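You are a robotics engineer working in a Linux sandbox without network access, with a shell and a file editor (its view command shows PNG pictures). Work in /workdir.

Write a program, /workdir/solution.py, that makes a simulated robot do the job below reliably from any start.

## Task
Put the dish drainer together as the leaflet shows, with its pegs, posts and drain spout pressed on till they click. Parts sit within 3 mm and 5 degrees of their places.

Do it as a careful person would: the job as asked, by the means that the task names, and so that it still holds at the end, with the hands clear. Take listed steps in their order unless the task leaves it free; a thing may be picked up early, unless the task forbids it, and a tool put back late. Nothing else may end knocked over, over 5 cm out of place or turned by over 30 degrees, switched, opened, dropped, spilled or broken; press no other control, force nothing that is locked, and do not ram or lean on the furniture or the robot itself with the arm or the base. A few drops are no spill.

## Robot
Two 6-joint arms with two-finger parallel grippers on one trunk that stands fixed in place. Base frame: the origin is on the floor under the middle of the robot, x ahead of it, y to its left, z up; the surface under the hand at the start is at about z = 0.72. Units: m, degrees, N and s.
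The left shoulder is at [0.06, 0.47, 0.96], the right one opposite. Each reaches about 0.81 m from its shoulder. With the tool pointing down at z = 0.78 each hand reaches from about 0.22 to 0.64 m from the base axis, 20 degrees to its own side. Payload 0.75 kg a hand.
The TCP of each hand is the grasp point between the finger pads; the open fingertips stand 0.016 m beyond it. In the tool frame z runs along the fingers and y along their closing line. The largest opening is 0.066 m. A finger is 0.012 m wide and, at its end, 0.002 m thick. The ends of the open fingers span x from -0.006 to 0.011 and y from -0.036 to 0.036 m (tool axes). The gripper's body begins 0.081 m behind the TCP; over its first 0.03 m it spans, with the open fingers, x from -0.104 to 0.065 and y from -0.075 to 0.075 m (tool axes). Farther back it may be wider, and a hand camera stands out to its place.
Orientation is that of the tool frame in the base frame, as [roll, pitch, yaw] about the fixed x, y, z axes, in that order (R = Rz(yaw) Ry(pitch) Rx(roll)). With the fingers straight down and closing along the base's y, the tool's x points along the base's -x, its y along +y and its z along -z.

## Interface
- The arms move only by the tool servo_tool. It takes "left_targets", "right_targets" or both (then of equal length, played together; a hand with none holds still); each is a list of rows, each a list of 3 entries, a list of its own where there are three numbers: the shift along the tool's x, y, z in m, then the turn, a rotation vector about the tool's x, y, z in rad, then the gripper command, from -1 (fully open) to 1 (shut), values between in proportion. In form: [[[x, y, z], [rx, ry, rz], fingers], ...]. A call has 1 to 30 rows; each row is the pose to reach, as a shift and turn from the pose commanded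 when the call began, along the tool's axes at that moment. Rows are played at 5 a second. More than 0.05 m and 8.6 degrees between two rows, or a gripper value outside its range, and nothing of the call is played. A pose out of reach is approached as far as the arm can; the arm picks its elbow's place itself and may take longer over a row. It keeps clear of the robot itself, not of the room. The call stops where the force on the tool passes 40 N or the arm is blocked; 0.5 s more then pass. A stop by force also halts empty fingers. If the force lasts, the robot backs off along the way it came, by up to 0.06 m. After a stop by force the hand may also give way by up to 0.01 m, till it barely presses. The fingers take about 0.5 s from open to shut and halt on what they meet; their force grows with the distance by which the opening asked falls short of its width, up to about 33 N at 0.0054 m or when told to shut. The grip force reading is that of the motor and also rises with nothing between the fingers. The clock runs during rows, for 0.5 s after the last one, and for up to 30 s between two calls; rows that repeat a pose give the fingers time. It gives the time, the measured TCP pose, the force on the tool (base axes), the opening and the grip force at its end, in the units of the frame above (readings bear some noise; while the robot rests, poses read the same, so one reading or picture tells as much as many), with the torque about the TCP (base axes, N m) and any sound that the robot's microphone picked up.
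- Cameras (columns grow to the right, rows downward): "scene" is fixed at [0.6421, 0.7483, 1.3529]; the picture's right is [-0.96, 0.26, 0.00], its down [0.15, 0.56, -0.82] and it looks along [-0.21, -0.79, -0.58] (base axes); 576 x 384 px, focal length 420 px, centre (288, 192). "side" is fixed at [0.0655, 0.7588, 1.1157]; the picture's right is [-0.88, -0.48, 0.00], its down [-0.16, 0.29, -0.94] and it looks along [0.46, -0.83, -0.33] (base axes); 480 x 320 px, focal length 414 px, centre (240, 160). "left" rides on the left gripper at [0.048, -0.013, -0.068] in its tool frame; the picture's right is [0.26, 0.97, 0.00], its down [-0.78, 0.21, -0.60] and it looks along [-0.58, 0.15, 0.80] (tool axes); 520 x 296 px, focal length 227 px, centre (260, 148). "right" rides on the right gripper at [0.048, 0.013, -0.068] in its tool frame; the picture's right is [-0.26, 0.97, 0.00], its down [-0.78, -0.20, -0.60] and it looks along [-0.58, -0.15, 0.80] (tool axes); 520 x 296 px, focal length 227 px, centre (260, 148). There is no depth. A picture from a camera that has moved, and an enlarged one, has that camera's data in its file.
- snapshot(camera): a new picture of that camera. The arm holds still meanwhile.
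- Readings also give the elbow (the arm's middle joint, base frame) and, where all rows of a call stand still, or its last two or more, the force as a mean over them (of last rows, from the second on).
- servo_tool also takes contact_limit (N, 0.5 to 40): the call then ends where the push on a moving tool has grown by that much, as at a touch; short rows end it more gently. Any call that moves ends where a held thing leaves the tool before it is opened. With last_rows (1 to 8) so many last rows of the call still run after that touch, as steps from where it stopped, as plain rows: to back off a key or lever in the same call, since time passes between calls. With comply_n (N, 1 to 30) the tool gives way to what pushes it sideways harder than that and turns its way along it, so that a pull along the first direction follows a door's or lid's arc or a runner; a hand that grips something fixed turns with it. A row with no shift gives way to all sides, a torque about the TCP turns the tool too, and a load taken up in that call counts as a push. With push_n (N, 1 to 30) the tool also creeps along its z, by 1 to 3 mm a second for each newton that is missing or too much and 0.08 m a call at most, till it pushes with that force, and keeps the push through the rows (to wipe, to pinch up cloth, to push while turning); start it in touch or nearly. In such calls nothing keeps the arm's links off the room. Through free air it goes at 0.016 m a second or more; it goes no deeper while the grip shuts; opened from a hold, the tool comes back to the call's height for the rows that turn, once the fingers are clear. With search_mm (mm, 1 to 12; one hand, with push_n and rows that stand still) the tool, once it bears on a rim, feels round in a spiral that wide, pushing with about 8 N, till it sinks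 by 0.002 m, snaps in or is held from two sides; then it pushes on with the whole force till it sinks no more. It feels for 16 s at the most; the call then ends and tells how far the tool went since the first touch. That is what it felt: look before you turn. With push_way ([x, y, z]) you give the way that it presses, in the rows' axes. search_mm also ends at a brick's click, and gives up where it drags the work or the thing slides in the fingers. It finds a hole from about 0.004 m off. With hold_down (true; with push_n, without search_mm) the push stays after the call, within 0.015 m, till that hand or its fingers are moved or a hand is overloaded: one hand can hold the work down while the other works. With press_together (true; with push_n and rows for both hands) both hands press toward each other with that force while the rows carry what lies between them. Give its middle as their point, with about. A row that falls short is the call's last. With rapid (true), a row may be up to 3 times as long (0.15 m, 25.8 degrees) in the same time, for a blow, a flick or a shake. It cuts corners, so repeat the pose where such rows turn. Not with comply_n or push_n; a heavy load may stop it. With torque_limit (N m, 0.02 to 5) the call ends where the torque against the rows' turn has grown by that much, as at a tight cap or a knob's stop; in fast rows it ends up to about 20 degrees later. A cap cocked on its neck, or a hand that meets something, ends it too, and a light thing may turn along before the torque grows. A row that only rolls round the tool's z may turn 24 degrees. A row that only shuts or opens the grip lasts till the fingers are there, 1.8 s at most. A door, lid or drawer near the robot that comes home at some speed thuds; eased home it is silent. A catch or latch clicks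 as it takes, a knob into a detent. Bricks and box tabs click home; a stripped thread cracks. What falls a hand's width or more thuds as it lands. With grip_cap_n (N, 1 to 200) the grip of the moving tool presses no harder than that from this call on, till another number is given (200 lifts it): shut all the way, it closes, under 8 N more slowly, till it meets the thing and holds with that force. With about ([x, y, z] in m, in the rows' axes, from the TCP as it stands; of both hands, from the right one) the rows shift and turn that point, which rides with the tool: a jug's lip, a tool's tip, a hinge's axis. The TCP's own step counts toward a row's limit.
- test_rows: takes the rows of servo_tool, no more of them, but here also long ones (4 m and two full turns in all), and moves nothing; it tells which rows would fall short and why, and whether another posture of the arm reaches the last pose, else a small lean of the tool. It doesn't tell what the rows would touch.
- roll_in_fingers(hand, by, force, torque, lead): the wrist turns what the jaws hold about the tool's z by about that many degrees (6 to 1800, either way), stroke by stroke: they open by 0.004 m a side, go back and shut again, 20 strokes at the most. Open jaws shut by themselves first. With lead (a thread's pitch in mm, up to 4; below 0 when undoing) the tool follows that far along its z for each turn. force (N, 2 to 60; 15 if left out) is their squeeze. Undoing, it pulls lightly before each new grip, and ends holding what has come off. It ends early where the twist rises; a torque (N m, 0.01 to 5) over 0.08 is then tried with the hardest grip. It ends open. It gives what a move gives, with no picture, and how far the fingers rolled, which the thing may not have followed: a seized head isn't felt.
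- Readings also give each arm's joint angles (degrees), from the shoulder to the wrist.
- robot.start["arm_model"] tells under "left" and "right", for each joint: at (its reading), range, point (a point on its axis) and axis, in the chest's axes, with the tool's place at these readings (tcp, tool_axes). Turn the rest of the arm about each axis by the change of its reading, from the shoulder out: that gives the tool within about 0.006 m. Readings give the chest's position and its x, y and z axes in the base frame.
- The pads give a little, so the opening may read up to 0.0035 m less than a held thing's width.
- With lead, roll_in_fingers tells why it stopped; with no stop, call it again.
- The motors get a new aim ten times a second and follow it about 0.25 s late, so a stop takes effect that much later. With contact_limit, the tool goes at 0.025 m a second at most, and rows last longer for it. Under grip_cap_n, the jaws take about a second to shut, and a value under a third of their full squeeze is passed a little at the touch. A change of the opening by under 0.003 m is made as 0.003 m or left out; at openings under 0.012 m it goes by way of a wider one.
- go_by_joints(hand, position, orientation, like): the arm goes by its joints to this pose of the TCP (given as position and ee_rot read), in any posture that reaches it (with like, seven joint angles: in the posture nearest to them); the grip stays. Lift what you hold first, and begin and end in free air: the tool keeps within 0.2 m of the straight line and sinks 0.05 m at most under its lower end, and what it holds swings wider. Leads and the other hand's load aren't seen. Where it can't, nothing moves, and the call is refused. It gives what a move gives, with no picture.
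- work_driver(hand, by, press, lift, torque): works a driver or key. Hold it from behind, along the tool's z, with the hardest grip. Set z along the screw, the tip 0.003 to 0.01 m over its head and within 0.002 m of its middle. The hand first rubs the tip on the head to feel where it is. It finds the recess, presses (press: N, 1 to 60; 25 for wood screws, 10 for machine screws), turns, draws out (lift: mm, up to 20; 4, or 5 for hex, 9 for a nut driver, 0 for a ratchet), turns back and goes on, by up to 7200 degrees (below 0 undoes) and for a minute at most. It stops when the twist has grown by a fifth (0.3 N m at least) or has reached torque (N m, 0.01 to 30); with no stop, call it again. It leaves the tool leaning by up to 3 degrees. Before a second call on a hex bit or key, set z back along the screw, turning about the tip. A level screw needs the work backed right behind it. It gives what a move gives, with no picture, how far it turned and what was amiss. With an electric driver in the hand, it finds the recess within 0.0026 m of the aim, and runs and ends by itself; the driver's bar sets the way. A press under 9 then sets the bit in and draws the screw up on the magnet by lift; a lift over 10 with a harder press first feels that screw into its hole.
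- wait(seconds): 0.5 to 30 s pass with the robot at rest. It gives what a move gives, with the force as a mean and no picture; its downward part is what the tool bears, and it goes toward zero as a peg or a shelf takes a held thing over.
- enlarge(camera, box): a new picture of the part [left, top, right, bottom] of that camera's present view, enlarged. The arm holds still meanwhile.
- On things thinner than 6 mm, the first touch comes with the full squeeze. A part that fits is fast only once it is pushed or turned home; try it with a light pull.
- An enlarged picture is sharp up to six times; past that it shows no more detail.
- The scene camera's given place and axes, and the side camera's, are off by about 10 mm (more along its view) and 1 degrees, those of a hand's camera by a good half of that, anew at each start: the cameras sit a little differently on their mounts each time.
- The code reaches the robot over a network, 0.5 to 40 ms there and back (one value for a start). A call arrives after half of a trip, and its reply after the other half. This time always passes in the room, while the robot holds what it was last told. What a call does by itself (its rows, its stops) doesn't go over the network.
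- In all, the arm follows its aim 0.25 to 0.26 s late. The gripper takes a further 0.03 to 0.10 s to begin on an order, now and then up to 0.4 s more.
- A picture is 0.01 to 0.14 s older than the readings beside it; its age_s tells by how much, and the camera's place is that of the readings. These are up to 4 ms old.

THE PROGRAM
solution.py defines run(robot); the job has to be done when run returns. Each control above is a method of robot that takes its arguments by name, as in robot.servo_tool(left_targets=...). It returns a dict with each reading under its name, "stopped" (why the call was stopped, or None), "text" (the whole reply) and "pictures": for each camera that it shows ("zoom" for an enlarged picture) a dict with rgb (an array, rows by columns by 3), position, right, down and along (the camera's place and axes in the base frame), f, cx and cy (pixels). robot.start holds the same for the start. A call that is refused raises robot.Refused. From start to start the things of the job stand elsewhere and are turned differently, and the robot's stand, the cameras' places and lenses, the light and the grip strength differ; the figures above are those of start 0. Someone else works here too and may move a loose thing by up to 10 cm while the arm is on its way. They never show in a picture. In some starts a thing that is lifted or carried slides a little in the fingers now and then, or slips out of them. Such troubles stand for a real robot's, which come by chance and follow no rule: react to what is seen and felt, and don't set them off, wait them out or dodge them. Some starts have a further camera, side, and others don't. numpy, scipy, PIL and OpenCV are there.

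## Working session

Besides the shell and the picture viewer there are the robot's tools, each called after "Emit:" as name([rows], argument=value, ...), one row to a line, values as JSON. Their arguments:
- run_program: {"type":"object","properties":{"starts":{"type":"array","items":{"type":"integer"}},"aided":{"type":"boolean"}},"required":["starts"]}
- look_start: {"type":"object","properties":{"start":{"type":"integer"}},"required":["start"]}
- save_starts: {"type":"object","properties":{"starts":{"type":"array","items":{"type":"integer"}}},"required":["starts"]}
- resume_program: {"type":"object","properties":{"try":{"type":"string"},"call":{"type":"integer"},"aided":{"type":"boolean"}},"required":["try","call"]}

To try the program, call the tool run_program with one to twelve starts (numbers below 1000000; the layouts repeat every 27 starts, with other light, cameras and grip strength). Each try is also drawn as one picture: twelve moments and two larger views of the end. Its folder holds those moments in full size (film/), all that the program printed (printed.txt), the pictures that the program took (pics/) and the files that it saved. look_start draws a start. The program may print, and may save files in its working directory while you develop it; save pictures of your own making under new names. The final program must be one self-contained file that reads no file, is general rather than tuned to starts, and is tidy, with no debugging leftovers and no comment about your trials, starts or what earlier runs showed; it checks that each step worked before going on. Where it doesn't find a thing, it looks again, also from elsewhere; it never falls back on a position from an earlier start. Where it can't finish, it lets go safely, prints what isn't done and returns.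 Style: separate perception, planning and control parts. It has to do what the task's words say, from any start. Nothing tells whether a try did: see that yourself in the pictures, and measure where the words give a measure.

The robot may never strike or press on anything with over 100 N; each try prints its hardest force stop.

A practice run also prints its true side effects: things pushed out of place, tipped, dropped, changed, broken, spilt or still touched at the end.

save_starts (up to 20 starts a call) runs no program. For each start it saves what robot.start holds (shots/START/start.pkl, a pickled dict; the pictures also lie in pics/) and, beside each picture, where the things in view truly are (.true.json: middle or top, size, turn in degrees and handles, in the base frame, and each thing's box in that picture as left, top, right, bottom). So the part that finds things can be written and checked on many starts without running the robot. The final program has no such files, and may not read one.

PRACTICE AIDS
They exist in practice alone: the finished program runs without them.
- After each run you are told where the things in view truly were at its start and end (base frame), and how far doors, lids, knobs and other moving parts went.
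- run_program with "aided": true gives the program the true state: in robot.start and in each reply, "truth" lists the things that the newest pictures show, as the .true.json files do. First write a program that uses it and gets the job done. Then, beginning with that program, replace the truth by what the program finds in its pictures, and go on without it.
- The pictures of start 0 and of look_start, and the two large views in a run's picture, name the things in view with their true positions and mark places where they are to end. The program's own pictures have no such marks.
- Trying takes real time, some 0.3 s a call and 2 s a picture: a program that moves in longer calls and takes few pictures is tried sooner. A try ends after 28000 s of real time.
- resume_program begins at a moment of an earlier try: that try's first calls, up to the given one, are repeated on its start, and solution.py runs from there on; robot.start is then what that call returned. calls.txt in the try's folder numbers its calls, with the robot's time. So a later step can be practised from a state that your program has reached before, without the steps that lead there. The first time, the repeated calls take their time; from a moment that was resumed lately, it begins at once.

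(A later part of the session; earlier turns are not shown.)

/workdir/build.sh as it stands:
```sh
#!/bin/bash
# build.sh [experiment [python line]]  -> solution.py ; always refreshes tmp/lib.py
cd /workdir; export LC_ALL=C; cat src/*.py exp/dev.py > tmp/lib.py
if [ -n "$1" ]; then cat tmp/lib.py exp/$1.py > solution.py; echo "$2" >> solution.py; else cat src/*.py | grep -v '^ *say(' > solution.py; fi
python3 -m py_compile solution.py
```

```bash
cd /workdir && cat src/n_skill.py
```

```text
# =============================================================================
# Control, 2: taking a part, passing it on and setting it into its seat.
# =============================================================================

PINCH = pose(FINGERTIP[:3] - 7 * MM * Z)
SLACKS_IN_HAND = spread((0.5, 0.1, 0.5), (1, 1.5, 1)), spread((3, 0.5, 3), (3, 6, 3))
SLACKS_ON_TABLE = spread(0.2, 0.05) * LEVEL, spread(4, 2) * LEVEL
SLACKS_LYING = spread(0.3, 0.5), spread(3, 5)
SLACKS_IN_SEAT = spread(0.3, 0.6), spread(1.5, 5)


class Hands:
    def __init__(self, scene, planner):
        self.scene, self.planner, self.drivers = scene, planner, {}
        for arm in scene.arms:
            self.drivers[arm] = Driver(scene, arm, self.drivers)
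            self.drivers[arm].anchor()

    def holder(self, part):
        return next(arm for arm in self.scene.arms if arm.held is part)

    def go(self, arm, posture):
        if np.isnan(posture).any():
            raise Trouble(f"out of the {arm.side} arm's reach")
        other = self.scene.other(arm)
        for clearance in (14, 14, 9, 4):
            if route := self.planner.route(arm, posture, clearance):
                return self.drivers[arm].travel(route)
            if not other.held and (retreat := self.planner.route(other, self.planner.rest(other), clearance)):
                self.drivers[other].travel(retreat)
        raise Trouble(f"no free way for the {arm.side} arm")

    def rest(self, arm):
        if norm(arm.angles - self.planner.rest(arm)) > 10 * DEG:
            self.go(arm, self.planner.rest(arm))

    def make_room(self, arm, tool):
        other = self.scene.other(arm)
        hand = self.planner.moving_solids(arm, arm.angles_for(tool))
        if not other.held and hand.gap(solids_of(other.body), 0.08) < 0.08:
            self.rest(other)

    def watch(self, arm, points, busy=(), **wishes):
        posture = self.planner.viewpoint(arm, points, busy, **wishes)
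        if posture is None:
            self.rest(arm)
        else:
            self.go(arm, posture)

    def glance(self, part, points=None, names=None, due=DOUBTFUL):
        """Follows a part that may have given way in the hand. Tells whether it was seen there."""
        pictures = self.scene.pictures(part.points() if points is None else points, names)
        return self.scene.follow(part, pictures, SLACKS_IN_HAND, self.holder(part).tool.pose @ PINCH, due)

    def review(self, part, points=None, names=None):
        """Finds out how the part sits in the hand, even if it has slid far."""
        if self.glance(part, points, names, LIKELY):
            return
        scene, pinch = self.scene, self.holder(part).tool.pose @ PINCH
        before, pivot = inv(pinch) @ part.pose, (inv(part.pose) @ pinch)[:3, 3]
        near = scattered(np.tile(before, (GUESSES // 3, 1, 1)), pivot, spread((7, 1, 7), (8, 30, 8)))
        found = any(scene.find(part, guesses, FREE, scene.pictures(swarm(part, guesses)))
                    for guesses in (pinch @ near, pinch @ pinched(part.shape, before)))
        if not (found or self.glance(part, points, names) or self.glance(part, names=[self.holder(part).side])):
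            raise Trouble(f"the {part.kind} isn't to be made out in the hand")

    def confirm(self, thing, names=None):
        """Looks whether a thing is still where it was."""
        if any(arm.held is thing for arm in self.scene.arms):
            return self.review(thing, names=names)
        slacks, pivot = SLACKS_IN_SEAT, thing.pose
        if thing.parent is self.scene.table:
            slacks, pivot = SLACKS_ON_TABLE if thing.pose[2, 2] > 0.999 else SLACKS_LYING, pose(thing.middle)
        if not self.scene.follow(thing, self.scene.pictures(thing.points(), names), slacks, pivot):
            if names:
                return self.confirm(thing)
            self.scene.lose(thing)
            raise Trouble(f"the {thing.kind} isn't where it was")

    def stoop(self, hold, tool):
        """Brings the fingertips right down onto the table, to get enough of a flat thing between them."""
        height = finger_solids(hold.width).moved(tool).wire[:, 2].min() - self.scene.table.pose[2, 3]
        self.drivers[hold.arm].grip(hold.width + 5 * MM, relax=False)
        self.drivers[hold.arm].settle(shifted(tool, -Z * min(height + 1 * MM, 5 * MM)), 1 * MM, tries=4)
        say(f"stoop {height/MM:.1f} -> {(finger_solids(hold.width).moved(hold.arm.tool.pose).wire[:, 2].min() - self.scene.table.pose[2, 3])/MM:.1f}", hold.arm, self.scene.first("tray"))

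    def grasp(self, thing, hold):
        arm, driver = hold.arm, self.drivers[hold.arm]
        self.make_room(arm, thing.pose @ hold.grasp)
        driver.opening = opening_for(hold.width)
        self.go(arm, arm.angles_for(backed(thing.pose @ hold.grasp, hold.width)))
        if isinstance(thing.parent, Thing):
            self.confirm(thing.parent)
        self.confirm(thing)
        driver.slide(backed(thing.pose @ hold.grasp, hold.width, 0.65))
        driver.settle(backed(thing.pose @ hold.grasp, hold.width, 0.65), 2 * MM, tries=3)
        self.confirm(thing, [arm.side])
        driver.slide(thing.pose @ hold.grasp, 7 * MM)
        driver.settle(thing.pose @ hold.grasp, 1.2 * MM, tries=5)
        low = thing.kind == "rail" and thing.parent is self.scene.table
        if low:
            self.stoop(hold, thing.pose @ hold.grasp)
        driver.grip(0.0, relax=not low)
        if not max(hold.width - 5 * MM, EMPTY) < arm.width < hold.width + 4 * MM:
            if thing.parent is self.scene.table and thing.kind in SIDES_UP:
                self.scene.lose(thing)
            raise Trouble(f"the fingers missed the {thing.kind}")

    def take(self, part, hold):
        """Grasps a part, which brings it midway between the fingers."""
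        self.grasp(part, hold)
        part.taken_at = part.middle
        pinch, aimed = hold.arm.tool.pose @ PINCH, part.pose @ hold.grasp @ PINCH
        closing = pinch[:3, 1]
        centred = shifted(part.pose, closing * (closing @ (pinch - aimed)[:3, 3]))
        self.scene.attach(part, hold.arm.tool, centred, spread((1.5, 0.4, 1.5), (2, 3, 2)), pinch)
        if part.kind == "rail":  # Grasped askew, it may turn flat against the pads.
            self.scene.belief.loosen(part, np.r_[0, 0, 0, X * hold.grasp[2, 1] * 0.7], part.pose @ pose(part.shape.middle))

    def lift(self, part):
        arm = self.holder(part)
        self.drivers[arm].creep(shifted(arm.tool.pose, Z * 20 * MM), 6 * MM)
        self.drivers[arm].slide(shifted(arm.tool.pose, Z * (LIFT - 20 * MM)))
        self.review(part)

    def carry(self, part, target):
        arm = self.holder(part)
        self.make_room(arm, target @ inv(part.local))
        self.go(arm, arm.angles_for(target @ inv(part.local)))

    def let_go(self, arm, onto=None):
        """Opens little by little, so that a part settles between the fingers, and backs away."""
        driver, width = self.drivers[arm], arm.width
        if arm.held:
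            for gap in (3.3 * MM, 6.6 * MM):
                driver.grip(width + gap, relax=False)
            self.scene.attach(arm.held, onto or self.scene.table, arm.held.pose, spread(1, 2))
        driver.grip(opening_for(width))
        driver.slide(backed(arm.tool.pose, width), 7 * MM)

    def hand_over(self, part, plan):
        giver = self.holder(part)
        self.carry(part, plan.meeting)
        self.review(part)
        self.check_hold(part, plan.first)
        self.take(part, plan.second)
        self.let_go(giver)
        self.review(part)

    def check_hold(self, part, hold):
        step = between(hold.grasp, inv(part.local))
        if norm(step[:3]) > 7 * MM or norm(step[3:]) > 10 * DEG:
            raise Trouble(f"the {part.kind} has slid in the fingers")

    def recover(self):
        """Notes what has slipped out, and frees the hands that are shut on anything but their own part."""
        for arm, driver in self.drivers.items():
            with contextlib.suppress(Trouble):
                driver.grip(driver.opening)
            if arm.held and arm.width < EMPTY:
                self.scene.lose(arm.held)
        for arm, driver in self.drivers.items():
            with contextlib.suppress(Trouble):
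                if bool(arm.held) == bool(driver.opening):
                    self.let_go(arm)

    def lay_down(self, part, target):
        arm = self.holder(part)
        self.carry(part, shifted(target, Z * LIFT))
        with contextlib.suppress(Trouble):
            self.review(part)
        self.drivers[arm].slide(shifted(target, Z * 8 * MM) @ inv(part.local))
        self.drivers[arm].creep(target @ inv(part.local), 2.5 * MM)
        self.let_go(arm)
        self.confirm(part)

    def drag(self, thing, hold, shift):
        """Slides a thing over the table, in steps short enough to follow it."""
        self.grasp(thing, hold)
        driver, start = self.drivers[hold.arm], hold.arm.tool.pose
        for share in np.linspace(0, 1, 10):
            driver.bear(shifted(start, share * shift), 4 * unit(shift), start[:3, 3])
            self.confirm(thing)
        driver.steer(hold.arm.tool.pose, 0)
        self.let_go(hold.arm)


class Fitting:
    """Setting one held part into its seat."""

    def __init__(self, hands, part, base, seat):
        self.hands, self.scene, self.part, self.base, self.seat = hands, hands.scene, part, base, seat
        self.kind, self.arm = KINDS[part.kind], hands.holder(part)
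        self.driver, self.hold = hands.drivers[self.arm], Hold(self.arm, inv(part.local), self.arm.width)
        self.sounds_before, self.pressed = len(self.scene.sounds), False

    def home(self, height=0.0):
        return self.base.pose @ self.seat @ pose(Z * height)

    def goal(self, height):
        return self.home(height) @ inv(self.part.local)

    def offsets(self):
        return apply(inv(self.home()) @ self.part.pose, self.kind.tips) - self.kind.tips

    def height(self):
        return self.offsets()[:, 2].mean()

    def astray(self):
        return np.linalg.norm(self.offsets()[:, :2], axis=1).max()

    def mouth_points(self):
        return np.vstack([apply(self.home(self.kind.mouth + height * MM), self.kind.tips) for height in (-10, 0, 20)])

    def entered(self):
        return self.kind.entered(inv(self.home()) @ self.part.pose)

    def clicked(self):
        """A part snaps as it takes, and pops if it comes off again."""
        return len(self.scene.sounds) > self.sounds_before and self.scene.sounds[-1] != "pop"

    def glance(self, points=None, names=None):
        self.scene.belief.loosen(self.base, spread((0.2, 0.2, 0), (0, 0, 0.05)))
        self.hands.glance(self.part, points, names)

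    def approach(self):
        arm, mouth = self.arm, self.kind.mouth
        postures = [arm.angles_for(tool) for tool in (self.goal(mouth + HOVER), self.goal(0), self.goal(mouth))]
        self.hands.watch(self.scene.other(arm), self.mouth_points(), postures)
        self.hands.go(arm, postures[0])
        self.hands.confirm(self.scene.first("tray"))
        self.hands.review(self.part, np.r_[self.part.points(), self.mouth_points()])
        self.hands.check_hold(self.part, self.hold)
        self.driver.slide(self.goal(mouth + 6 * MM))

    def enter(self):
        """Pecks at the mouth, each time allowing for the last misses: the arm strays by more than the part's play."""
        mouth, aim = self.kind.mouth, np.zeros(3)
        for _ in range(15):
            self.hands.review(self.part, self.mouth_points())
            for height in (4, 3, 2.5, 2, 2):
                if self.astray() < 0.9 * MM and mouth + 0.5 * MM < self.height() < mouth + 4.5 * MM:
                    break
                self.driver.steer(self.goal(mouth + height * MM))
                say("aim", self.arm, self.part, self.home())
            for depth in (1, 3, 6):
                self.driver.steer(shifted(self.goal(mouth - depth * MM), aim), 0)
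                say("peck", self.arm, self.part, self.home())
                if self.height() < mouth - 2.5 * MM or self.astray() > 1.6 * MM:
                    break
            self.glance(self.mouth_points())
            say("seen", self.arm, self.part, self.home())
            if self.entered():
                return
            aim = np.clip(aim - 0.5 * self.home()[:3, :2] @ self.offsets()[:, :2].mean(0), -2 * MM, 2 * MM)
            self.driver.steer(self.goal(mouth + 3 * MM))
            self.hands.check_hold(self.part, self.hold)
        raise Trouble(f"the {self.part.kind} doesn't go in")

    def push(self, force, ahead=0.0):
        self.driver.bear(self.goal(self.height() - ahead), -force * self.home()[:3, 2], self.part.pose[:3, 3])

    def sink(self):
        force = 0
        while force < 6 and self.height() > 0.4 * MM:
            before = self.height()
            self.push(force, min(before, max(3 * MM, before / 6)))
            force = force + 2 if self.height() > before - 0.5 * MM else max(force - 1, 0)
            say(f"sink {force}", self.arm, self.part, self.home())
        self.glance()
        say("sunk", self.arm, self.part, self.home())

    def follow_push(self, level):
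        """Under a push the tray may slide on the table and the fingers along the part. Tells how far those did."""
        before, belief = self.part.local, self.scene.belief
        belief.loosen(self.base, spread((3, 3, 0), (0, 0, 1)) * level)
        belief.loosen(self.part, spread((0, 0, 1.5), 0))
        self.part.correct(np.r_[Z * max(-self.height(), 0) * (not level), 0, 0, 0])
        self.glance(names=None if level else SHOULDERS)
        return (inv(before) @ self.part.local)[2, 3]

    def press(self):
        """Presses till the part clicks. The other hand holds the tray against a level push."""
        axis, helper = self.home()[:3, 2], self.hands.drivers[self.scene.other(self.arm)]
        level = axis[2] < 0.5
        if level:
            hold = self.hands.planner.hold(helper.arm, self.base)
            if not hold:
                raise Trouble("the tray can't be held")
            self.push(0)
            self.hands.grasp(self.base, hold)
        stay, force, slid = helper.arm.tool.pose, 5, 0
        while not self.clicked() and force < 45 and norm(self.arm.force) < 34 and slid < 8 * MM:
            force += 3.5
            if level:
                helper.bear(stay, (force - 4) * axis - 6 * Z, stay[:3, 3])
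            self.push(force)
            slid += self.follow_push(level)
            say(f"press {force} {slid/MM:.1f} {helper.arm.force}", self.arm, self.part, self.home())
            if self.driver.strained or helper.strained:
                break
        self.pressed = True
        if level:
            for share in (1 / 4, 1 / 3, 1 / 2, 1):
                self.driver.ease(share)
                helper.ease(share)
            self.hands.let_go(helper.arm)
            self.scene.belief.loosen(self.base, spread((3, 3, 0), (0, 0, 1)))
            self.glance(self.base.points())

    def withdraw(self):
        out = self.kind.mouth + HOVER - self.height()
        if out > 0 and self.astray() < 15 * MM:
            self.driver.creep(shifted(self.arm.tool.pose, self.home()[:3, 2] * out), 5 * MM)

    def run(self):
        """A part that has entered is never pulled back: it may bind and take the light tray along."""
        try:
            if not self.entered():
                self.approach()
                self.enter()
            self.sink()
            if self.kind.clicks:
                self.press()
            self.push(0)
            if self.part.kind == "hoop":  # Let go under any strain, it tips over on its small feet.
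                self.driver.settle(self.goal(1.2 * MM), 0.7 * MM, tries=4)
        except Trouble as trouble:
            if not self.entered():
                self.withdraw()
                raise
            print(f"Letting go of the {self.part.kind} in its seat: {trouble}")
        self.hands.let_go(self.arm, self.base)
        self.hands.recover()
```

```bash
cd /workdir && cat src/m_control.py; for f in tmp/rp.py tmp/rq.py tmp/rr.py tmp/an.sh tmp/ck.py exp/main.py; do echo "#### $f"; cat $f; done
```

```text
# =============================================================================
# Control, 1: driving an arm whose joints sag and stick.
# =============================================================================

FRICTION = np.array([0.26, 0.68, 0.33, 0.08, 0.08, 0.18]) * DEG
EMPTY = 1 * MM
BEARING = 13
MOST_LEAD = 5.5 * DEG
STIFFNESS = np.array([100, 280, 220, 40, 100, 20])
JOINT_ENDS = np.array([[-174, -103, 12, -174, 2, -174], [174, 69.7, 177, 174, 125, 174]]) * DEG


class Driver:
    """Moves one arm. A joint stays put while its command leads it by 'sag', give or take 'band'."""

    def __init__(self, scene, arm, team):
        self.scene, self.arm, self.team = scene, arm, team
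        self.command, self.anchored = arm.angles, False
        self.sag, self.band = np.zeros(6), FRICTION
        self.opening = WIDEST

    @property
    def strained(self):
        """Led much farther, a joint counts as blocked and the robot drops the commands of both arms."""
        return np.abs(self.command - self.arm.angles).max() > MOST_LEAD

    def anchor(self):
        """Rows count from the pose last commanded, so this commands a known one. A stop unsettles it for both arms."""
        tool = SHOULDERS[self.arm.side] @ tool_pose(self.arm.angles + self.sag)
        self.command, self.anchored = self.arm.angles + self.sag, True
        self.scene.move("go_by_joints", hand=self.arm.side, position=tool[:3, 3].tolist(), like=self.arm.joint_readings,
                        orientation=Rotation.from_matrix(tool[:3, :3]).as_euler("xyz", True).tolist())

    def play(self, commands):
        def in_rows(a, b):
            step = between(tool_pose(a), tool_pose(b))
            lengths = norm(step[:3]) / (45 * MM), norm(step[3:]) / (8 * DEG), np.abs(b - a)[:3].max() / (4 * DEG)
            return np.linspace(a, b, int(max(lengths)) + 2)[1:]

        commands = np.vstack([in_rows(a, b) for a, b in zip([self.command, *commands], commands)])
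        if np.abs(np.diff([self.command, *commands], axis=0)[-2:, :3]).max() > 1.5 * DEG:
            commands = np.r_[commands, commands[-1:], commands[-1:]]  # Time to come to rest.
        for first in range(0, len(commands), 30):
            batch = commands[first:first + 30]
            steps = inv(tool_pose(self.command)) @ np.array([tool_pose(angles) for angles in batch])
            fingers = float(np.clip(1 - 2 * self.opening / WIDEST, -1, 1))
            rows = [[step[:3, 3].tolist(), rotvec(step).tolist(), fingers] for step in steps]
            reply = self.scene.move("servo_tool", **{self.arm.side + "_targets": rows})
            self.command = batch[-1]
            if reply["stopped"] or "out of reach" in reply["text"]:
                for driver in self.team.values() if reply["stopped"] else [self]:
                    driver.command, driver.anchored = driver.arm.angles, False
                raise Trouble(reply["stopped"] or f"the {self.arm.side} arm fell short")
            for arm in self.scene.arms:
                if arm.held and arm.width < EMPTY:
                    raise Trouble(f"the {arm.held.kind} slipped out")

    def follow(self, path, learning, load=0.0):
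        """Leads the joints along a path. In free air, where they end teaches their sag and band."""
        path = np.vstack([self.arm.angles, path])
        if np.isnan(path).any():
            raise Trouble(f"out of the {self.arm.side} arm's reach")
        ways = np.tanh(np.diff(path, axis=0) / (0.06 * DEG))
        commands = np.clip(path[1:] + self.sag + self.band * ways + load, *JOINT_ENDS)
        self.play(commands)
        expected = path[0]
        for command in commands - self.sag:
            expected = np.clip(expected, command - self.band, command + self.band)
        lag = expected - self.arm.angles
        way = np.tanh((expected + self.arm.angles - 2 * path[-2]) / (0.1 * DEG))
        self.sag = np.clip(self.sag + learning * lag, -4 * DEG, 4 * DEG)
        self.band = np.clip(self.band + min(learning, 0.12) * lag * way, 0.6 * FRICTION, 1.5 * FRICTION)

    def travel(self, corners):
        """Goes smoothly through a list of postures."""
        corners = np.vstack([self.arm.angles, corners])
        marks = np.r_[0, np.cumsum(np.linalg.norm(np.diff(corners, axis=0) / (3, 3, 4, 5.5, 5.5, 6.5), axis=1) / DEG)]
        count = int(marks[-1] * 1.25 + 3.5)
        paces = np.cumsum(np.minimum(np.minimum(np.arange(count) + 1, count - np.arange(count) - 0.5), 3))
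        self.follow(np.array([np.interp(paces / paces[-1] * marks[-1], marks, column) for column in corners.T]).T, 0.7)
        if not self.anchored:
            self.anchor()

    def slide(self, goal, pace=10 * MM, learning=0.4):
        """Moves the tool along a straight line."""
        start = self.arm.tool.pose
        step = between(start, goal)
        count = int(max(norm(step[:3]) / pace, norm(step[3:]) / (3 * DEG))) + 1
        shares = np.r_[(np.arange(count) + 0.7) / count, 1]
        self.follow(self.arm.angles_for(np.array([nudged(start, step * share) for share in shares])), learning)

    def steer(self, goal, learning=0.3):
        self.follow(self.arm.angles_for(goal), learning)

    def bear(self, goal, force, point):
        """Holds a pose while pushing at a point with a force."""
        levers = jacobian(self.arm.angles + self.arm.joints.offsets, apply(inv(self.arm.base.pose), point))[:3]
        self.follow(self.arm.angles_for(goal), 0, force @ levers / STIFFNESS)

    def ease(self, share):
        """Takes a share of the strain off every joint."""
        self.play([self.command + share * (self.arm.angles + self.sag - self.command)])

    def settle(self, goal, tolerance, tries):
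        """Homes in on a pose. Goes down only a little at a time, and stays above whatever the hand comes to bear on."""
        def no_lower(margin):
            return shifted(goal, Z * max(self.arm.tool.pose[2, 3] + margin - goal[2, 3], 0))

        for _ in range(tries):
            if self.arm.force[2] > BEARING:
                goal = no_lower(0.7 * MM)
            elif norm(between(self.arm.tool.pose, goal)[:3]) < tolerance:
                return
            self.steer(no_lower(-2.5 * MM))

    def creep(self, goal, pace):
        """Moves along a straight line in steps, each of which makes up for the errors of the last."""
        start = self.arm.tool.pose
        step = between(start, goal)
        count = int(norm(step[:3]) / pace) + 1
        for k in range(count):
            self.steer(nudged(start, step * (k + 1) / count), 0.2)

    def grip(self, opening, relax=True):
        """Sets the fingers, while the joints stop pressing or else are left just as they are."""
        self.opening = min(opening, WIDEST)
        self.play([self.arm.angles + self.sag if relax else self.command] * 3)


#### tmp/rp.py
import sys; sys.path.insert(0,'/workdir/tmp')
from lib import *
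class R:
    def __init__(s,st): s.start=pickle.load(open(f'/workdir/shots/{st}/start.pkl','rb'))
def built(st,upto):
    sc=scene_from_truth(R(st),st); places=[Place(sc,k,b,s) for k,b,ss in STEPS for s in ss]; used=[]
    for p in places[:upto]:
        part=max((t for t in sc.kit if t.kind==p.kind and t not in used),key=lambda t:t.middle[0]); used.append(part)
        sc.attach(part,p.base,p.home,spread(1,1))
    return sc,places,used
def perturb(sc,rng):
    for a in sc.arms:
        a.base.local=nudged(SHOULDERS[a.side],rng.normal(size=6)*spread(4,0.3))
        a.joints.offsets=rng.normal(size=6)*np.array([.5,.5,.5,2,2,2])*DEG
if __name__=='__main__':
    for st in eval(sys.argv[1]):
        sc,places,used=built(st,15); pl=Planner(sc); rail=[t for t in sc.kit if t.kind=='rail' and t not in used][0]; rng=np.random.default_rng(0); out=[]
        t0=time.time()
        for k in range(int(sys.argv[2])):
            if k: perturb(sc,rng)
            goal=places[15].home,Z*(KINDS['rail'].mouth+HOVER),sc.arms
            plan=pl.plan(rail,*goal); out.append(f'{plan.cost:.0f}'+('' if plan.first else f"(take {pl.hindrance(rail,rail.pose,Z*LIFT,sc.arms):.0f} put {pl.hindrance(rail,*goal):.0f})"))
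            if not k and plan.first: print(describe_plan(rail,plan))
        print(st,np.round(rail.middle/MM),*out,f'{time.time()-t0:.0f}s',flush=True)
#### tmp/rq.py
from rp import *
def why(pl,arm,part):
    # best margins over all grasps
    kind=KINDS['rail']; sc=pl.scene; tools=(part.pose@kind.turns[:,None]@kind.grasps).reshape(-1,4,4); widths=np.tile(kind.widths,2)
    tilt=np.arccos(-tools[:,2,2].clip(-1,1)); c=strain(arm.angles_for(tools))+strain(arm.angles_for(pose(Z*LIFT)@tools))+strain(arm.angles_for(backed(tools,widths)))
    ok=np.where(np.isfinite(c)&(tilt<82*DEG)&(widths>.015))[0]; obstacles=solids_of(sc.obstacles(part,sc.platform)).near(part.middle,.45); palm=SHAPES[arm.side+' palm'].solids; plat=sc.platform.shape.solids; rows=[]
    for k in ok:
        T=tools[k]; w=widths[k]; read=SHOULDERS[arm.side]@tool_pose(arm.angles_for(T)); f=finger_solids(opening_for(w))
        g=[palm.moved(T).gap(plat,.02),palm.moved(read).gap(plat,.02)+2*MM]
        if min(g)<-8*MM: continue
        g+=[palm.moved(T).gap(obstacles,.03)-5*MM,f.moved(T).gap(obstacles,.02)-1*MM,f.moved(backed(T,w,.5)).gap(obstacles,.02)-1.5*MM,palm.moved(backed(T,w)).gap(obstacles,.03)-7*MM]
        rows.append((min(g),describe(arm,T),np.round(np.array(g)/MM)))
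    for r in sorted(rows,key=lambda r:-r[0])[:2]: print('    ',r[1],r[2])
if __name__=='__main__':
  for st in eval(sys.argv[1]):
    for dx,dz in ((0,0),(-4,0),(-8,0),(0,-5),(-5,-5)):
        sc,places,used=built(st,15); pl=Planner(sc); rail=[t for t in sc.kit if t.kind=='rail' and t not in used][0]
        sc.table.local=shifted(sc.table.local,np.array([dx,0,dz])*MM); goal=places[15].home,Z*(KINDS['rail'].mouth+HOVER),sc.arms
        print(st,dx,dz,'take %.0f'%pl.hindrance(rail,rail.pose,Z*LIFT,sc.arms),flush=True)
        for a in sc.arms: why(pl,a,rail)
#### tmp/rr.py
from rq import *
import glob
def loaded(run):
    sc,job=restore(glob.glob(f'/workdir/runs/{run}/ck_*rail*.pkl')[0],None)
    places=[Place(sc,k,b,s) for k,b,ss in STEPS for s in ss]; used=[p.part for p in places if p.part]
    for p in places[:15]:
        if not p.part:
            part=max((t for t in sc.kit if t.kind==p.kind and t not in used),key=lambda t:t.middle[0]); used.append(part); sc.attach(part,p.base,p.home,spread(1,1))
    return sc,places,[t for t in sc.kit if t.kind=='rail' and t not in used][0]
if __name__=='__main__':
    sc,places,rail=loaded('054_start2141'); pl=Planner(sc); goal=places[15].home,Z*(KINDS['rail'].mouth+HOVER),sc.arms
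    print(rail.middle/MM,sc.table.pose[2,3])
    for a in sc.arms: print(a.side,a.joints.offsets/DEG,between(SHOULDERS[a.side],a.base.pose)/spread(1,1)); why(pl,a,rail)
    for c in (1,.6,.36,.1):
        pl.caution=c; plan=pl.plan(rail,*goal); print(c,plan.cost,pl.hindrance(rail,rail.pose,Z*LIFT,sc.arms),pl.hindrance(rail,*goal),plan.first and describe_plan(rail,plan))
#### tmp/an.sh
#!/bin/bash
# anomalies of a batch: an.sh 025
for d in /workdir/runs/$1_*; do echo "## $d  G $(grep -m1 -o ' G [0-9.]*' $d/log.txt) clicks $(grep -c 'heard: snap' $d/log.txt)"; /workdir/tmp/lg.sh $d ${2:-130} | grep -v "WAIT\|FOUND\|=====\|\] DONE\|heard: snap'\]\|\[0.[5-9][0-9]*, 0.[5-9][0-9]*\] True" | head -${3:-25}; done
#### tmp/ck.py
from lib import *
import lib,sys,glob
sys.modules['<run_path>']=lib
def load(pattern,k=-1):
    f=sorted(glob.glob('/workdir/runs/'+pattern),key=lambda f:int(f.split('_')[-1][:-4]))[k]
    return pickle.load(open(f,'rb'))[1]
#### exp/main.py
def _ck(self,place):
    self.scene.robot and checkpoint(f'{self.places.index(place)}{place.kind}',self.scene.robot,self.scene,self)
before(Job,'fill',_ck)
def auto(path,robot):
    if '/' in path: return path
    import glob
    d=f'/workdir/runs/{path}_start{start_number()}'; times={int(l.split()[0]):float(l.split()[1]) for l in open(d+'/calls.txt') if l[0].isdigit()}
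    f=min(glob.glob(d+'/ck_*.pkl'),key=lambda f:abs(times[int(f.split('_')[-1][:-4])]-robot.start.get('time',DBG.get('when',0))))
    print('resume',f,robot.start.get('time')); return f
def run(robot):
    robot=Spy(robot); DBG['truth']=robot.start.get('truth',[]); t0=time.time()
    try:
        if RESUME:
            job=restore(auto(RESUME,robot),robot)[1]; Lookout.survey=lambda self:None
        else: job=Job(robot)
        if ONLY is not None and not RESUME: job.places=[job.places[k] for k in ONLY]
        def quit(self,r):
            DBG['troubles']=DBG.get('troubles',0)+bool(sys.exc_info()[0])
            if DBG['troubles']>MAXT or job.lookout.given_up: raise RuntimeError('dev abort')
        wrap_method(Hands,'recover',quit)
        job.work(); job.finish()
    except Exception:
        import traceback; print(traceback.format_exc())
    print('real',time.time()-t0)
import sys
MAXT=6
RESUME=None
ONLY=None
```

```bash
cd /workdir && ./build.sh main "MAXT=8" && ls shots | tr '\n' ' ' && grep -n "def describe_plan" -A14 exp/dev.py && grep -n "def describe(" -A8 exp/dev.py; ls runs | tail -60 | tr '\n' ' '; cat tmp/lg.sh
```

```text
0 1 10 11 12 13 14 149 15 16 17 18 19 2 20 21 22 23 24 25 26 3 4 5 6 7 8 9 44:def describe_plan(part,plan):
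45-    s=describe(plan.first.arm,part.pose@plan.first.grasp)+f" at {np.round(apply(plan.first.grasp,FINGERTIP[:3]-8*MM*Z)/MM).astype(int).tolist()}"
46-    last=plan.second or plan.first
47-    if plan.second: s+=' >> '+describe(plan.first.arm,plan.meeting@plan.first.grasp)+' | '+describe(last.arm,plan.meeting@last.grasp)+f" at {np.round(apply(last.grasp,FINGERTIP[:3]-8*MM*Z)/MM).astype(int).tolist()}"
48-    return s+' -> '+describe(last.arm,plan.seat@last.grasp)
49-import os,builtins
50-def print(*a,**k):
51-    if '/runs/' in os.getcwd():
52-        with open('log.txt','a') as f: builtins.print(*a,file=f)
53-    else: builtins.print(*a)
54-def start_number(): return int(os.getcwd().split('start')[-1].split('_')[0])
55-DBG=dict(n=0,truth={},save=True,time=0)
56-_fit0=fit
57-_pic0=Picture.__init__
58-def _pic(self,shot,*a): _pic0(self,shot,*a); self.raw=shot['rgb']
42:def describe(arm,T):
43-    return f"{arm.side[0]} tilt {angle_between(T[:3,2],-Z)/DEG:.0f} roll {math.asin(T[2,1])/DEG:.0f} q {np.round(arm.angles_for(T)/DEG).astype(int).tolist()}"
44-def describe_plan(part,plan):
45-    s=describe(plan.first.arm,part.pose@plan.first.grasp)+f" at {np.round(apply(plan.first.grasp,FINGERTIP[:3]-8*MM*Z)/MM).astype(int).tolist()}"
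46-    last=plan.second or plan.first
47-    if plan.second: s+=' >> '+describe(plan.first.arm,plan.meeting@plan.first.grasp)+' | '+describe(last.arm,plan.meeting@last.grasp)+f" at {np.round(apply(last.grasp,FINGERTIP[:3]-8*MM*Z)/MM).astype(int).tolist()}"
48-    return s+' -> '+describe(last.arm,plan.seat@last.grasp)
49-import os,builtins
50-def print(*a,**k):
047_start1236 047_start1267 047_start1295 047_start1310 048_start1001 049_start1001 049_start1028 049_start1402 049_start1435 050_start1028 050_start1458 050_start1490 050_start1519 050_start1551 050_start1581 050_start1610 050_start1639 050_start1667 050_start1696 050_start1725 050_start1732 051_start1757 051_start1782 051_start1814 051_start1843 051_start1875 051_start1905 051_start1934 051_start1963 051_start1991 051_start2020 052_start2053 052_start2082 052_start2112 052_start2141 052_start2170 052_start2200 052_start2228 052_start2259 052_start2289 052_start2318 052_start2347 052_start2375 053_start2289 053_start2375 054_start2141 054_start2289 054_start2375 055_start2141 055_start2411 055_start2438 055_start2482 055_start2490 055_start2512 055_start2549 055_start2591 055_start2613 055_start2623 055_start2655 055_start2697 #!/bin/bash
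# compact log: lg.sh folder
grep -v "\] aim\|\] peck\|\] sink\|\] seen\|\] sunk\|\] press\|\] scan\|FOUND tray\|\] no [a-z ]* 0.[0-3]" $1/log.txt | sed -E 's/\(le[^)]*\)|\(ri[^)]*\)|\(sc[^)]*\)//g; s/ q \[[^]]*\]//g; s/ +/ /g; s/truth-est/T-e/' | cut -c1-${2:-150}
```

```bash
cd /workdir && for d in runs/055_* runs/051_* runs/047_* runs/045_* runs/046_*; do s=${d##*start}; echo "## $d layout $((s%27))"; grep -n "PLAN rail\|stoop\|rail has slid\|rail slipped\|missed the rail" $d/log.txt | cut -c1-230; done 2>&1 | head -150
```

```text
## runs/055_start2141 layout 8
439:[1532s L271] stoop 2.5 -> 0.6 G 0.2 w 25.2 F [-8. -6.  2.] sup -1.00 
460:[1615s L281] stoop 1.3 -> 1.8 G 0.1 w 24.8 F [2. 1. 5.] sup -1.00 
501:[1731s L290] stoop 64.4 -> 59.6 G 0.0 w 24.8 F [1. 2. 4.] sup 0.67 
## runs/055_start2411 layout 8
351:[1346s L227] stoop 2.8 -> -0.2 G 0.0 w 24.3 F [11.  7. -3.] sup -1.00 
372:[1429s L238] stoop 1.3 -> 1.9 G 0.0 w 24.8 F [ 0. -0.  7.] sup -1.00 
379:Trying again: the rail has slid in the fingers
## runs/055_start2438 layout 8
351:[1376s L238] stoop 3.9 -> 0.9 G 0.3 w 25.3 F [-9. -8.  5.] sup -1.00 
371:[1462s L248] stoop 1.3 -> 2.6 G 0.2 w 24.8 F [ 2.  4. -5.] sup -1.00 
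## runs/055_start2482 layout 25
401:[1422s L256] stoop 4.2 -> 0.8 G 1.1 w 24.8 F [-13. -11.   6.] sup -1.00 
418:[1496s L266] stoop 1.1 -> 0.9 G 0.0 w 24.4 F [ 2. -4.  0.] sup -1.00 
## runs/055_start2490 layout 6
352:[1363s L234] stoop 4.2 -> 1.1 G 1.7 w 24.8 F [-6.  6.  7.] sup -1.00 
371:[1504s L257] stoop 2.6 -> 1.3 G 0.0 w 24.8 F [-0.  3.  9.] sup -1.00 
## runs/055_start2512 layout 1
403:[1417s L260] stoop 4.7 -> 1.3 G 0.2 w 25.0 F [2. 1. 0.] sup 0.48 
420:[1511s L270] stoop 1.8 -> 3.4 G 0.0 w 24.7 F [ 0. -1. -5.] sup -1.00 
## runs/055_start2549 layout 11
423:[1454s L253] stoop 4.9 -> 1.8 G 0.4 w 25.2 F [ 2. -1.  6.] sup -1.00 
505:[1832s L272] stoop 2.3 -> 1.0 G 0.1 w 24.8 F [ 0. -1. 12.] sup 0.60 
## runs/055_start2591 layout 26
331:[1366s L247] stoop 5.3 -> 1.8 G 1.1 w 24.7 F [-1. -2. 10.] sup -1.00 
356:[1436s L259] stoop 2.6 -> 1.2 G 1.2 w 24.7 F [-14.  -4.   8.] sup -1.00 
## runs/055_start2613 layout 21
396:[1602s L302] stoop 3.8 -> 1.4 G 0.2 w 24.4 F [-3.  5.  7.] sup -1.00 
413:[1680s L312] stoop 4.1 -> 1.9 G 0.9 w 25.2 F [-14.   5.   8.] sup -1.00 
## runs/055_start2623 layout 4
461:[1498s L263] stoop 4.4 -> 1.2 G 1.1 w 24.5 F [-1. -2. 10.] sup -1.00 
477:[1569s L273] stoop 3.4 -> 0.8 G 0.0 w 25.0 F [6. 2. 4.] sup -1.00 
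## runs/055_start2655 layout 9
383:[1460s L253] stoop 2.5 -> 1.2 G 0.0 w 24.1 F [ 0. -1.  6.] sup -1.00 
402:[1546s L263] stoop 4.7 -> 1.3 G 0.7 w 24.8 F [ 3. -1.  1.] sup -1.00 
## runs/055_start2697 layout 24
370:[1325s L240] stoop 3.8 -> 0.5 G 0.8 w 24.4 F [-1. -2.  6.] sup -1.00 
387:[1402s L250] stoop 3.2 -> 1.9 G 1.2 w 24.5 F [-12.  -6.   7.] sup -1.00 
## runs/051_start1757 layout 2
399:[1351s L252] stoop 3.4 -> 0.9 G 0.1 w 24.2 F [1. 2. 6.] sup -1.00 
409:[1430s L262] stoop 1.9 -> 1.4 G 1.6 w 25.2 F [-8.  4. 10.] sup -1.00 
## runs/051_start1782 layout 0
450:[1608s L325] stoop 2.9 -> 0.7 G 0.0 w 24.3 F [-5. -6. 10.] sup -1.00 
473:[1693s L335] stoop 4.7 -> 1.2 G 0.1 w 25.2 F [-2.  0.  3.] sup -1.00 
## runs/051_start1814 layout 5
405:[1268s L246] stoop 4.5 -> 1.3 G 0.3 w 25.0 F [-3.  6.  7.] sup 0.61 
417:[1346s L256] stoop 3.3 -> 0.6 G 0.8 w 24.8 F [-8.  2.  6.] sup -1.00 
## runs/051_start1843 layout 7
414:[1393s L265] stoop 2.2 -> 2.6 G 0.1 w 25.2 F [ 4.  3. -7.] sup -1.00 
444:[1478s L279] stoop 2.5 -> -0.1 G 0.1 w 24.1 F [-10.   4.   4.] sup -1.00 
## runs/051_start1875 layout 12
344:[1200s L217] stoop 4.2 -> 0.6 G 0.5 w 24.4 F [1. 2. 8.] sup -1.00 
365:[1267s L229] stoop 3.6 -> 1.1 G 0.7 w 25.3 F [-6.  2.  7.] sup -1.00 
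372:[1321s L234] stoop 3.6 -> 1.3 G 0.1 w 25.1 F [ 5. -2.  5.] sup -1.00 
## runs/051_start1905 layout 15
386:[1328s L247] stoop 4.1 -> 0.8 G 0.2 w 24.6 F [ 3. -7. 10.] sup -1.00 
400:[1405s L257] stoop 3.5 -> 1.5 G 1.0 w 25.4 F [-7. -6.  7.] sup -1.00 
## runs/051_start1934 layout 17
406:[1390s L270] stoop 2.2 -> 0.7 G 1.8 w 24.6 F [-4. -7. 11.] sup -1.00 
422:[1462s L280] stoop 2.8 -> 1.7 G 0.2 w 24.1 F [ 3.  1. -2.] sup -1.00 
## runs/051_start1963 layout 19
366:[1259s L236] stoop 4.5 -> 1.1 G 0.1 w 24.5 F [-5. -5. 10.] sup -1.00 
392:[1338s L250] stoop 5.5 -> 1.8 G 0.1 w 24.8 F [-3. -0.  5.] sup -1.00 
## runs/051_start1991 layout 20
354:[1386s L248] stoop 3.0 -> 0.8 G 0.2 w 24.2 F [-1. -2.  7.] sup -1.00 
367:[1454s L258] stoop 4.5 -> 1.0 G 1.8 w 25.6 F [-2. -2.  4.] sup -1.00 
## runs/051_start2020 layout 22
342:[1231s L238] stoop 3.0 -> 0.6 G 0.8 w 24.6 F [-2. -6.  8.] sup -1.00 
361:Trying again: the rail has slid in the fingers
382:[1348s L266] stoop 4.6 -> 1.2 G 0.1 w 24.3 F [-11.   6.   9.] sup -1.00 
## runs/047_start1001 layout 2
## runs/047_start1032 layout 6
325:[1260s L231] stoop 4.2 -> 1.2 G 1.5 w 24.8 F [ 5. -3.  4.] sup -1.00 
343:[1328s L241] stoop 2.6 -> 1.0 G 0.1 w 24.3 F [-1.  5. 14.] sup 0.56 
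## runs/047_start1061 layout 8
439:[1478s L260] stoop 4.5 -> 1.2 G 0.3 w 25.2 F [-2. -2.  5.] sup -1.00 
461:[1553s L270] stoop 1.5 -> 1.4 G 0.0 w 24.8 F [-1. -3.  9.] sup -1.00 
## runs/047_start1089 layout 9
355:[1362s L241] stoop 2.6 -> 1.3 G 0.5 w 25.2 F [-3. -7. 10.] sup -1.00 
372:[1438s L251] stoop 4.1 -> 0.5 G 0.1 w 24.8 F [-6.  2.  4.] sup -1.00 
## runs/047_start1117 layout 10
372:[1345s L258] stoop 5.0 -> 1.6 G 0.3 w 24.3 F [-10.  -3.   8.] sup -1.00 
388:[1402s L268] stoop 3.9 -> 0.1 G 0.3 w 24.3 F [-5. -9. 10.] sup -1.00 
## runs/047_start1147 layout 13
425:[1441s L275] stoop 2.6 -> 0.8 G 1.8 w 24.6 F [ -7. -10.  12.] sup 0.40 
440:[1520s L286] stoop 4.4 -> 0.8 G 1.4 w 24.6 F [-4. -3.  6.] sup -1.00 
## runs/047_start1177 layout 16
384:[1535s L274] stoop 3.1 -> 1.4 G 1.5 w 25.5 F [ -5. -11.  15.] sup -1.00 
398:[1605s L285] stoop 3.7 -> 1.4 G 1.7 w 25.5 F [-14.  -3.   7.] sup -1.00 
## runs/047_start1206 layout 18
408:[1318s L219] stoop 4.1 -> 1.1 G 0.8 w 24.9 F [-5.  9. 12.] sup -1.00 
426:[1393s L229] stoop 3.7 -> 1.7 G 0.0 w 24.8 F [-1.  1.  5.] sup -1.00 
## runs/047_start1236 layout 21
349:[1373s L255] stoop 3.6 -> 1.3 G 1.1 w 24.8 F [ 0.  2. 10.] sup -1.00 
361:[1442s L266] stoop 3.5 -> 1.1 G 0.9 w 25.4 F [10. -0.  6.] sup -1.00 
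## runs/047_start1267 layout 25
377:[1221s L233] stoop 4.2 -> 1.3 G 0.8 w 24.3 F [7. 4. 5.] sup -1.00 
398:[1292s L243] stoop 1.2 -> 2.2 G 0.1 w 24.3 F [ 5. -3. -5.] sup -1.00 
## runs/047_start1295 layout 26
398:[1312s L259] stoop 2.0 -> -0.7 G 0.0 w 24.8 F [ 1.  0. -0.] sup -1.00 
413:[1371s L269] stoop 1.4 -> 0.5 G 0.1 w 24.5 F [4. 1. 2.] sup -1.00 
## runs/047_start1310 layout 14
357:[1350s L250] stoop 3.0 -> 3.2 G 0.1 w 25.2 F [-1. -0. -4.] sup -1.00 
371:[1436s L260] stoop 1.8 -> 1.4 G 1.9 w 25.5 F [-19.  -5.   9.] sup -1.00 
## runs/045_start244 layout 1
329:[1284s L226] stoop 4.7 -> 1.4 G 1.1 w 25.3 F [-9. -5.  7.] sup -1.00 
374:[1495s L262] stoop 1.5 -> 1.5 G 0.0 w 22.7 F [-7. 15. 34.] sup -1.00 
## runs/045_start273 layout 3
410:[1305s L226] stoop 1.9 -> -0.2 G 0.5 w 24.7 F [-3.  6.  4.] sup 0.58 
426:[1382s L237] stoop 2.5 -> -0.2 G 0.1 w 25.2 F [-12.  -4.   4.] sup -1.00 
## runs/045_start450 layout 18
399:[1312s L254] stoop 3.4 -> 0.2 G 0.1 w 24.6 F [-3.  4.  7.] sup -1.00 
414:[1370s L264] stoop 3.2 -> 1.3 G 0.1 w 24.8 F [-14.   3.   5.] sup -1.00 
## runs/045_start565 layout 25
413:[1321s L251] stoop 2.4 -> -0.9 G 0.0 w 24.5 F [13.  9. -5.] sup -1.00 
434:[1391s L261] stoop 1.0 -> 0.7 G 0.0 w 23.5 F [ 1.  2. 18.] sup -1.00 
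## runs/045_start591 layout 24
368:[1403s L249] stoop 4.6 -> 1.6 G 0.9 w 25.4 F [ 1. -0.  7.] sup -1.00 
379:[1470s L259] stoop 3.5 -> 1.0 G 0.9 w 25.4 F [-14.  -6.   8.] sup -1.00 
## runs/045_start613 layout 19
395:[1283s L252] stoop 3.4 -> -0.2 G 0.1 w 24.8 F [-1. -2.  6.] sup -1.00 
411:[1348s L262] stoop 3.8 -> 0.6 G 0.0 w 25.1 F [2. 0. 4.] sup -1.00 
## runs/045_start642 layout 21
422:[1393s L246] stoop 3.0 -> 0.4 G 0.5 w 24.6 F [0. 2. 8.] sup -1.00 
434:[1463s L256] stoop 3.1 -> 0.9 G 1.8 w 24.5 F [-6.  2.  6.] sup -1.00 
## runs/045_start652 layout 4
346:[1254s L230] stoop 4.2 -> 1.1 G 0.4 w 25.0 F [ 0. -2. 10.] sup -1.00 
365:[1317s L240] stoop 3.6 -> 1.7 G 0.6 w 25.4 F [-4. -2.  6.] sup -1.00 
## runs/045_start677 layout 2
431:[1419s L257] stoop 3.2 -> 0.7 G 0.0 w 24.8 F [-2. -4.  4.] sup -1.00 
447:[1495s L269] stoop 1.6 -> 1.1 G 0.1 w 24.4 F [-11.   3.   6.] sup -1.00 
## runs/045_start709 layout 7
364:[1287s L239] stoop 4.1 -> 1.2 G 0.0 w 24.7 F [1. 0. 6.] sup -1.00 
383:[1358s L249] stoop 3.8 -> 0.9 G 0.1 w 24.5 F [-4.  2.  4.] sup -1.00 
## runs/046_start244 layout 1
326:[1237s L218] stoop 4.9 -> 1.4 G 0.6 w 25.3 F [-0. -2.  5.] sup -1.00 
340:[1319s L228] stoop 1.7 -> 2.1 G 0.8 w 24.6 F [-0.  1.  5.] sup -1.00 
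## runs/046_start273 layout 3
437:[1519s L267] stoop 2.0 -> -0.2 G 0.1 w 24.7 F [-2.  1.  2.] sup 0.56 
451:[1596s L278] stoop 2.8 -> 0.3 G 0.2 w 24.4 F [4. 1. 5.] sup -1.00 
## runs/046_start730 layout 1
389:[1283s L236] stoop 4.2 -> 0.8 G 0.8 w 24.5 F [4. 0. 5.] sup -1.00 
422:[1372s L248] stoop 2.1 -> 0.6 G 0.0 w 24.3 F [-5.  6. 10.] sup -1.00 
## runs/046_start759 layout 3
342:[1274s L228] stoop 2.9 -> 0.5 G 0.5 w 24.7 F [-2.  4.  8.] sup 0.51 
357:[1353s L238] stoop 3.8 -> 1.1 G 2.2 w 25.4 F [-0. -2.  9.] sup -1.00 
## runs/046_start794 layout 11
363:[1167s L213] stoop 3.9 -> 0.6 G 0.1 w 24.4 F [-4. -2.  5.] sup -1.00 
379:[1253s L223] stoop 2.8 -> 1.6 G 0.0 w 24.7 F [-0. -2. 11.] sup -1.00 
385:[1306s L227] stoop 2.3 -> 1.3 G 0.0 w 25.0 F [-2. -4.  8.] sup -1.00 
```

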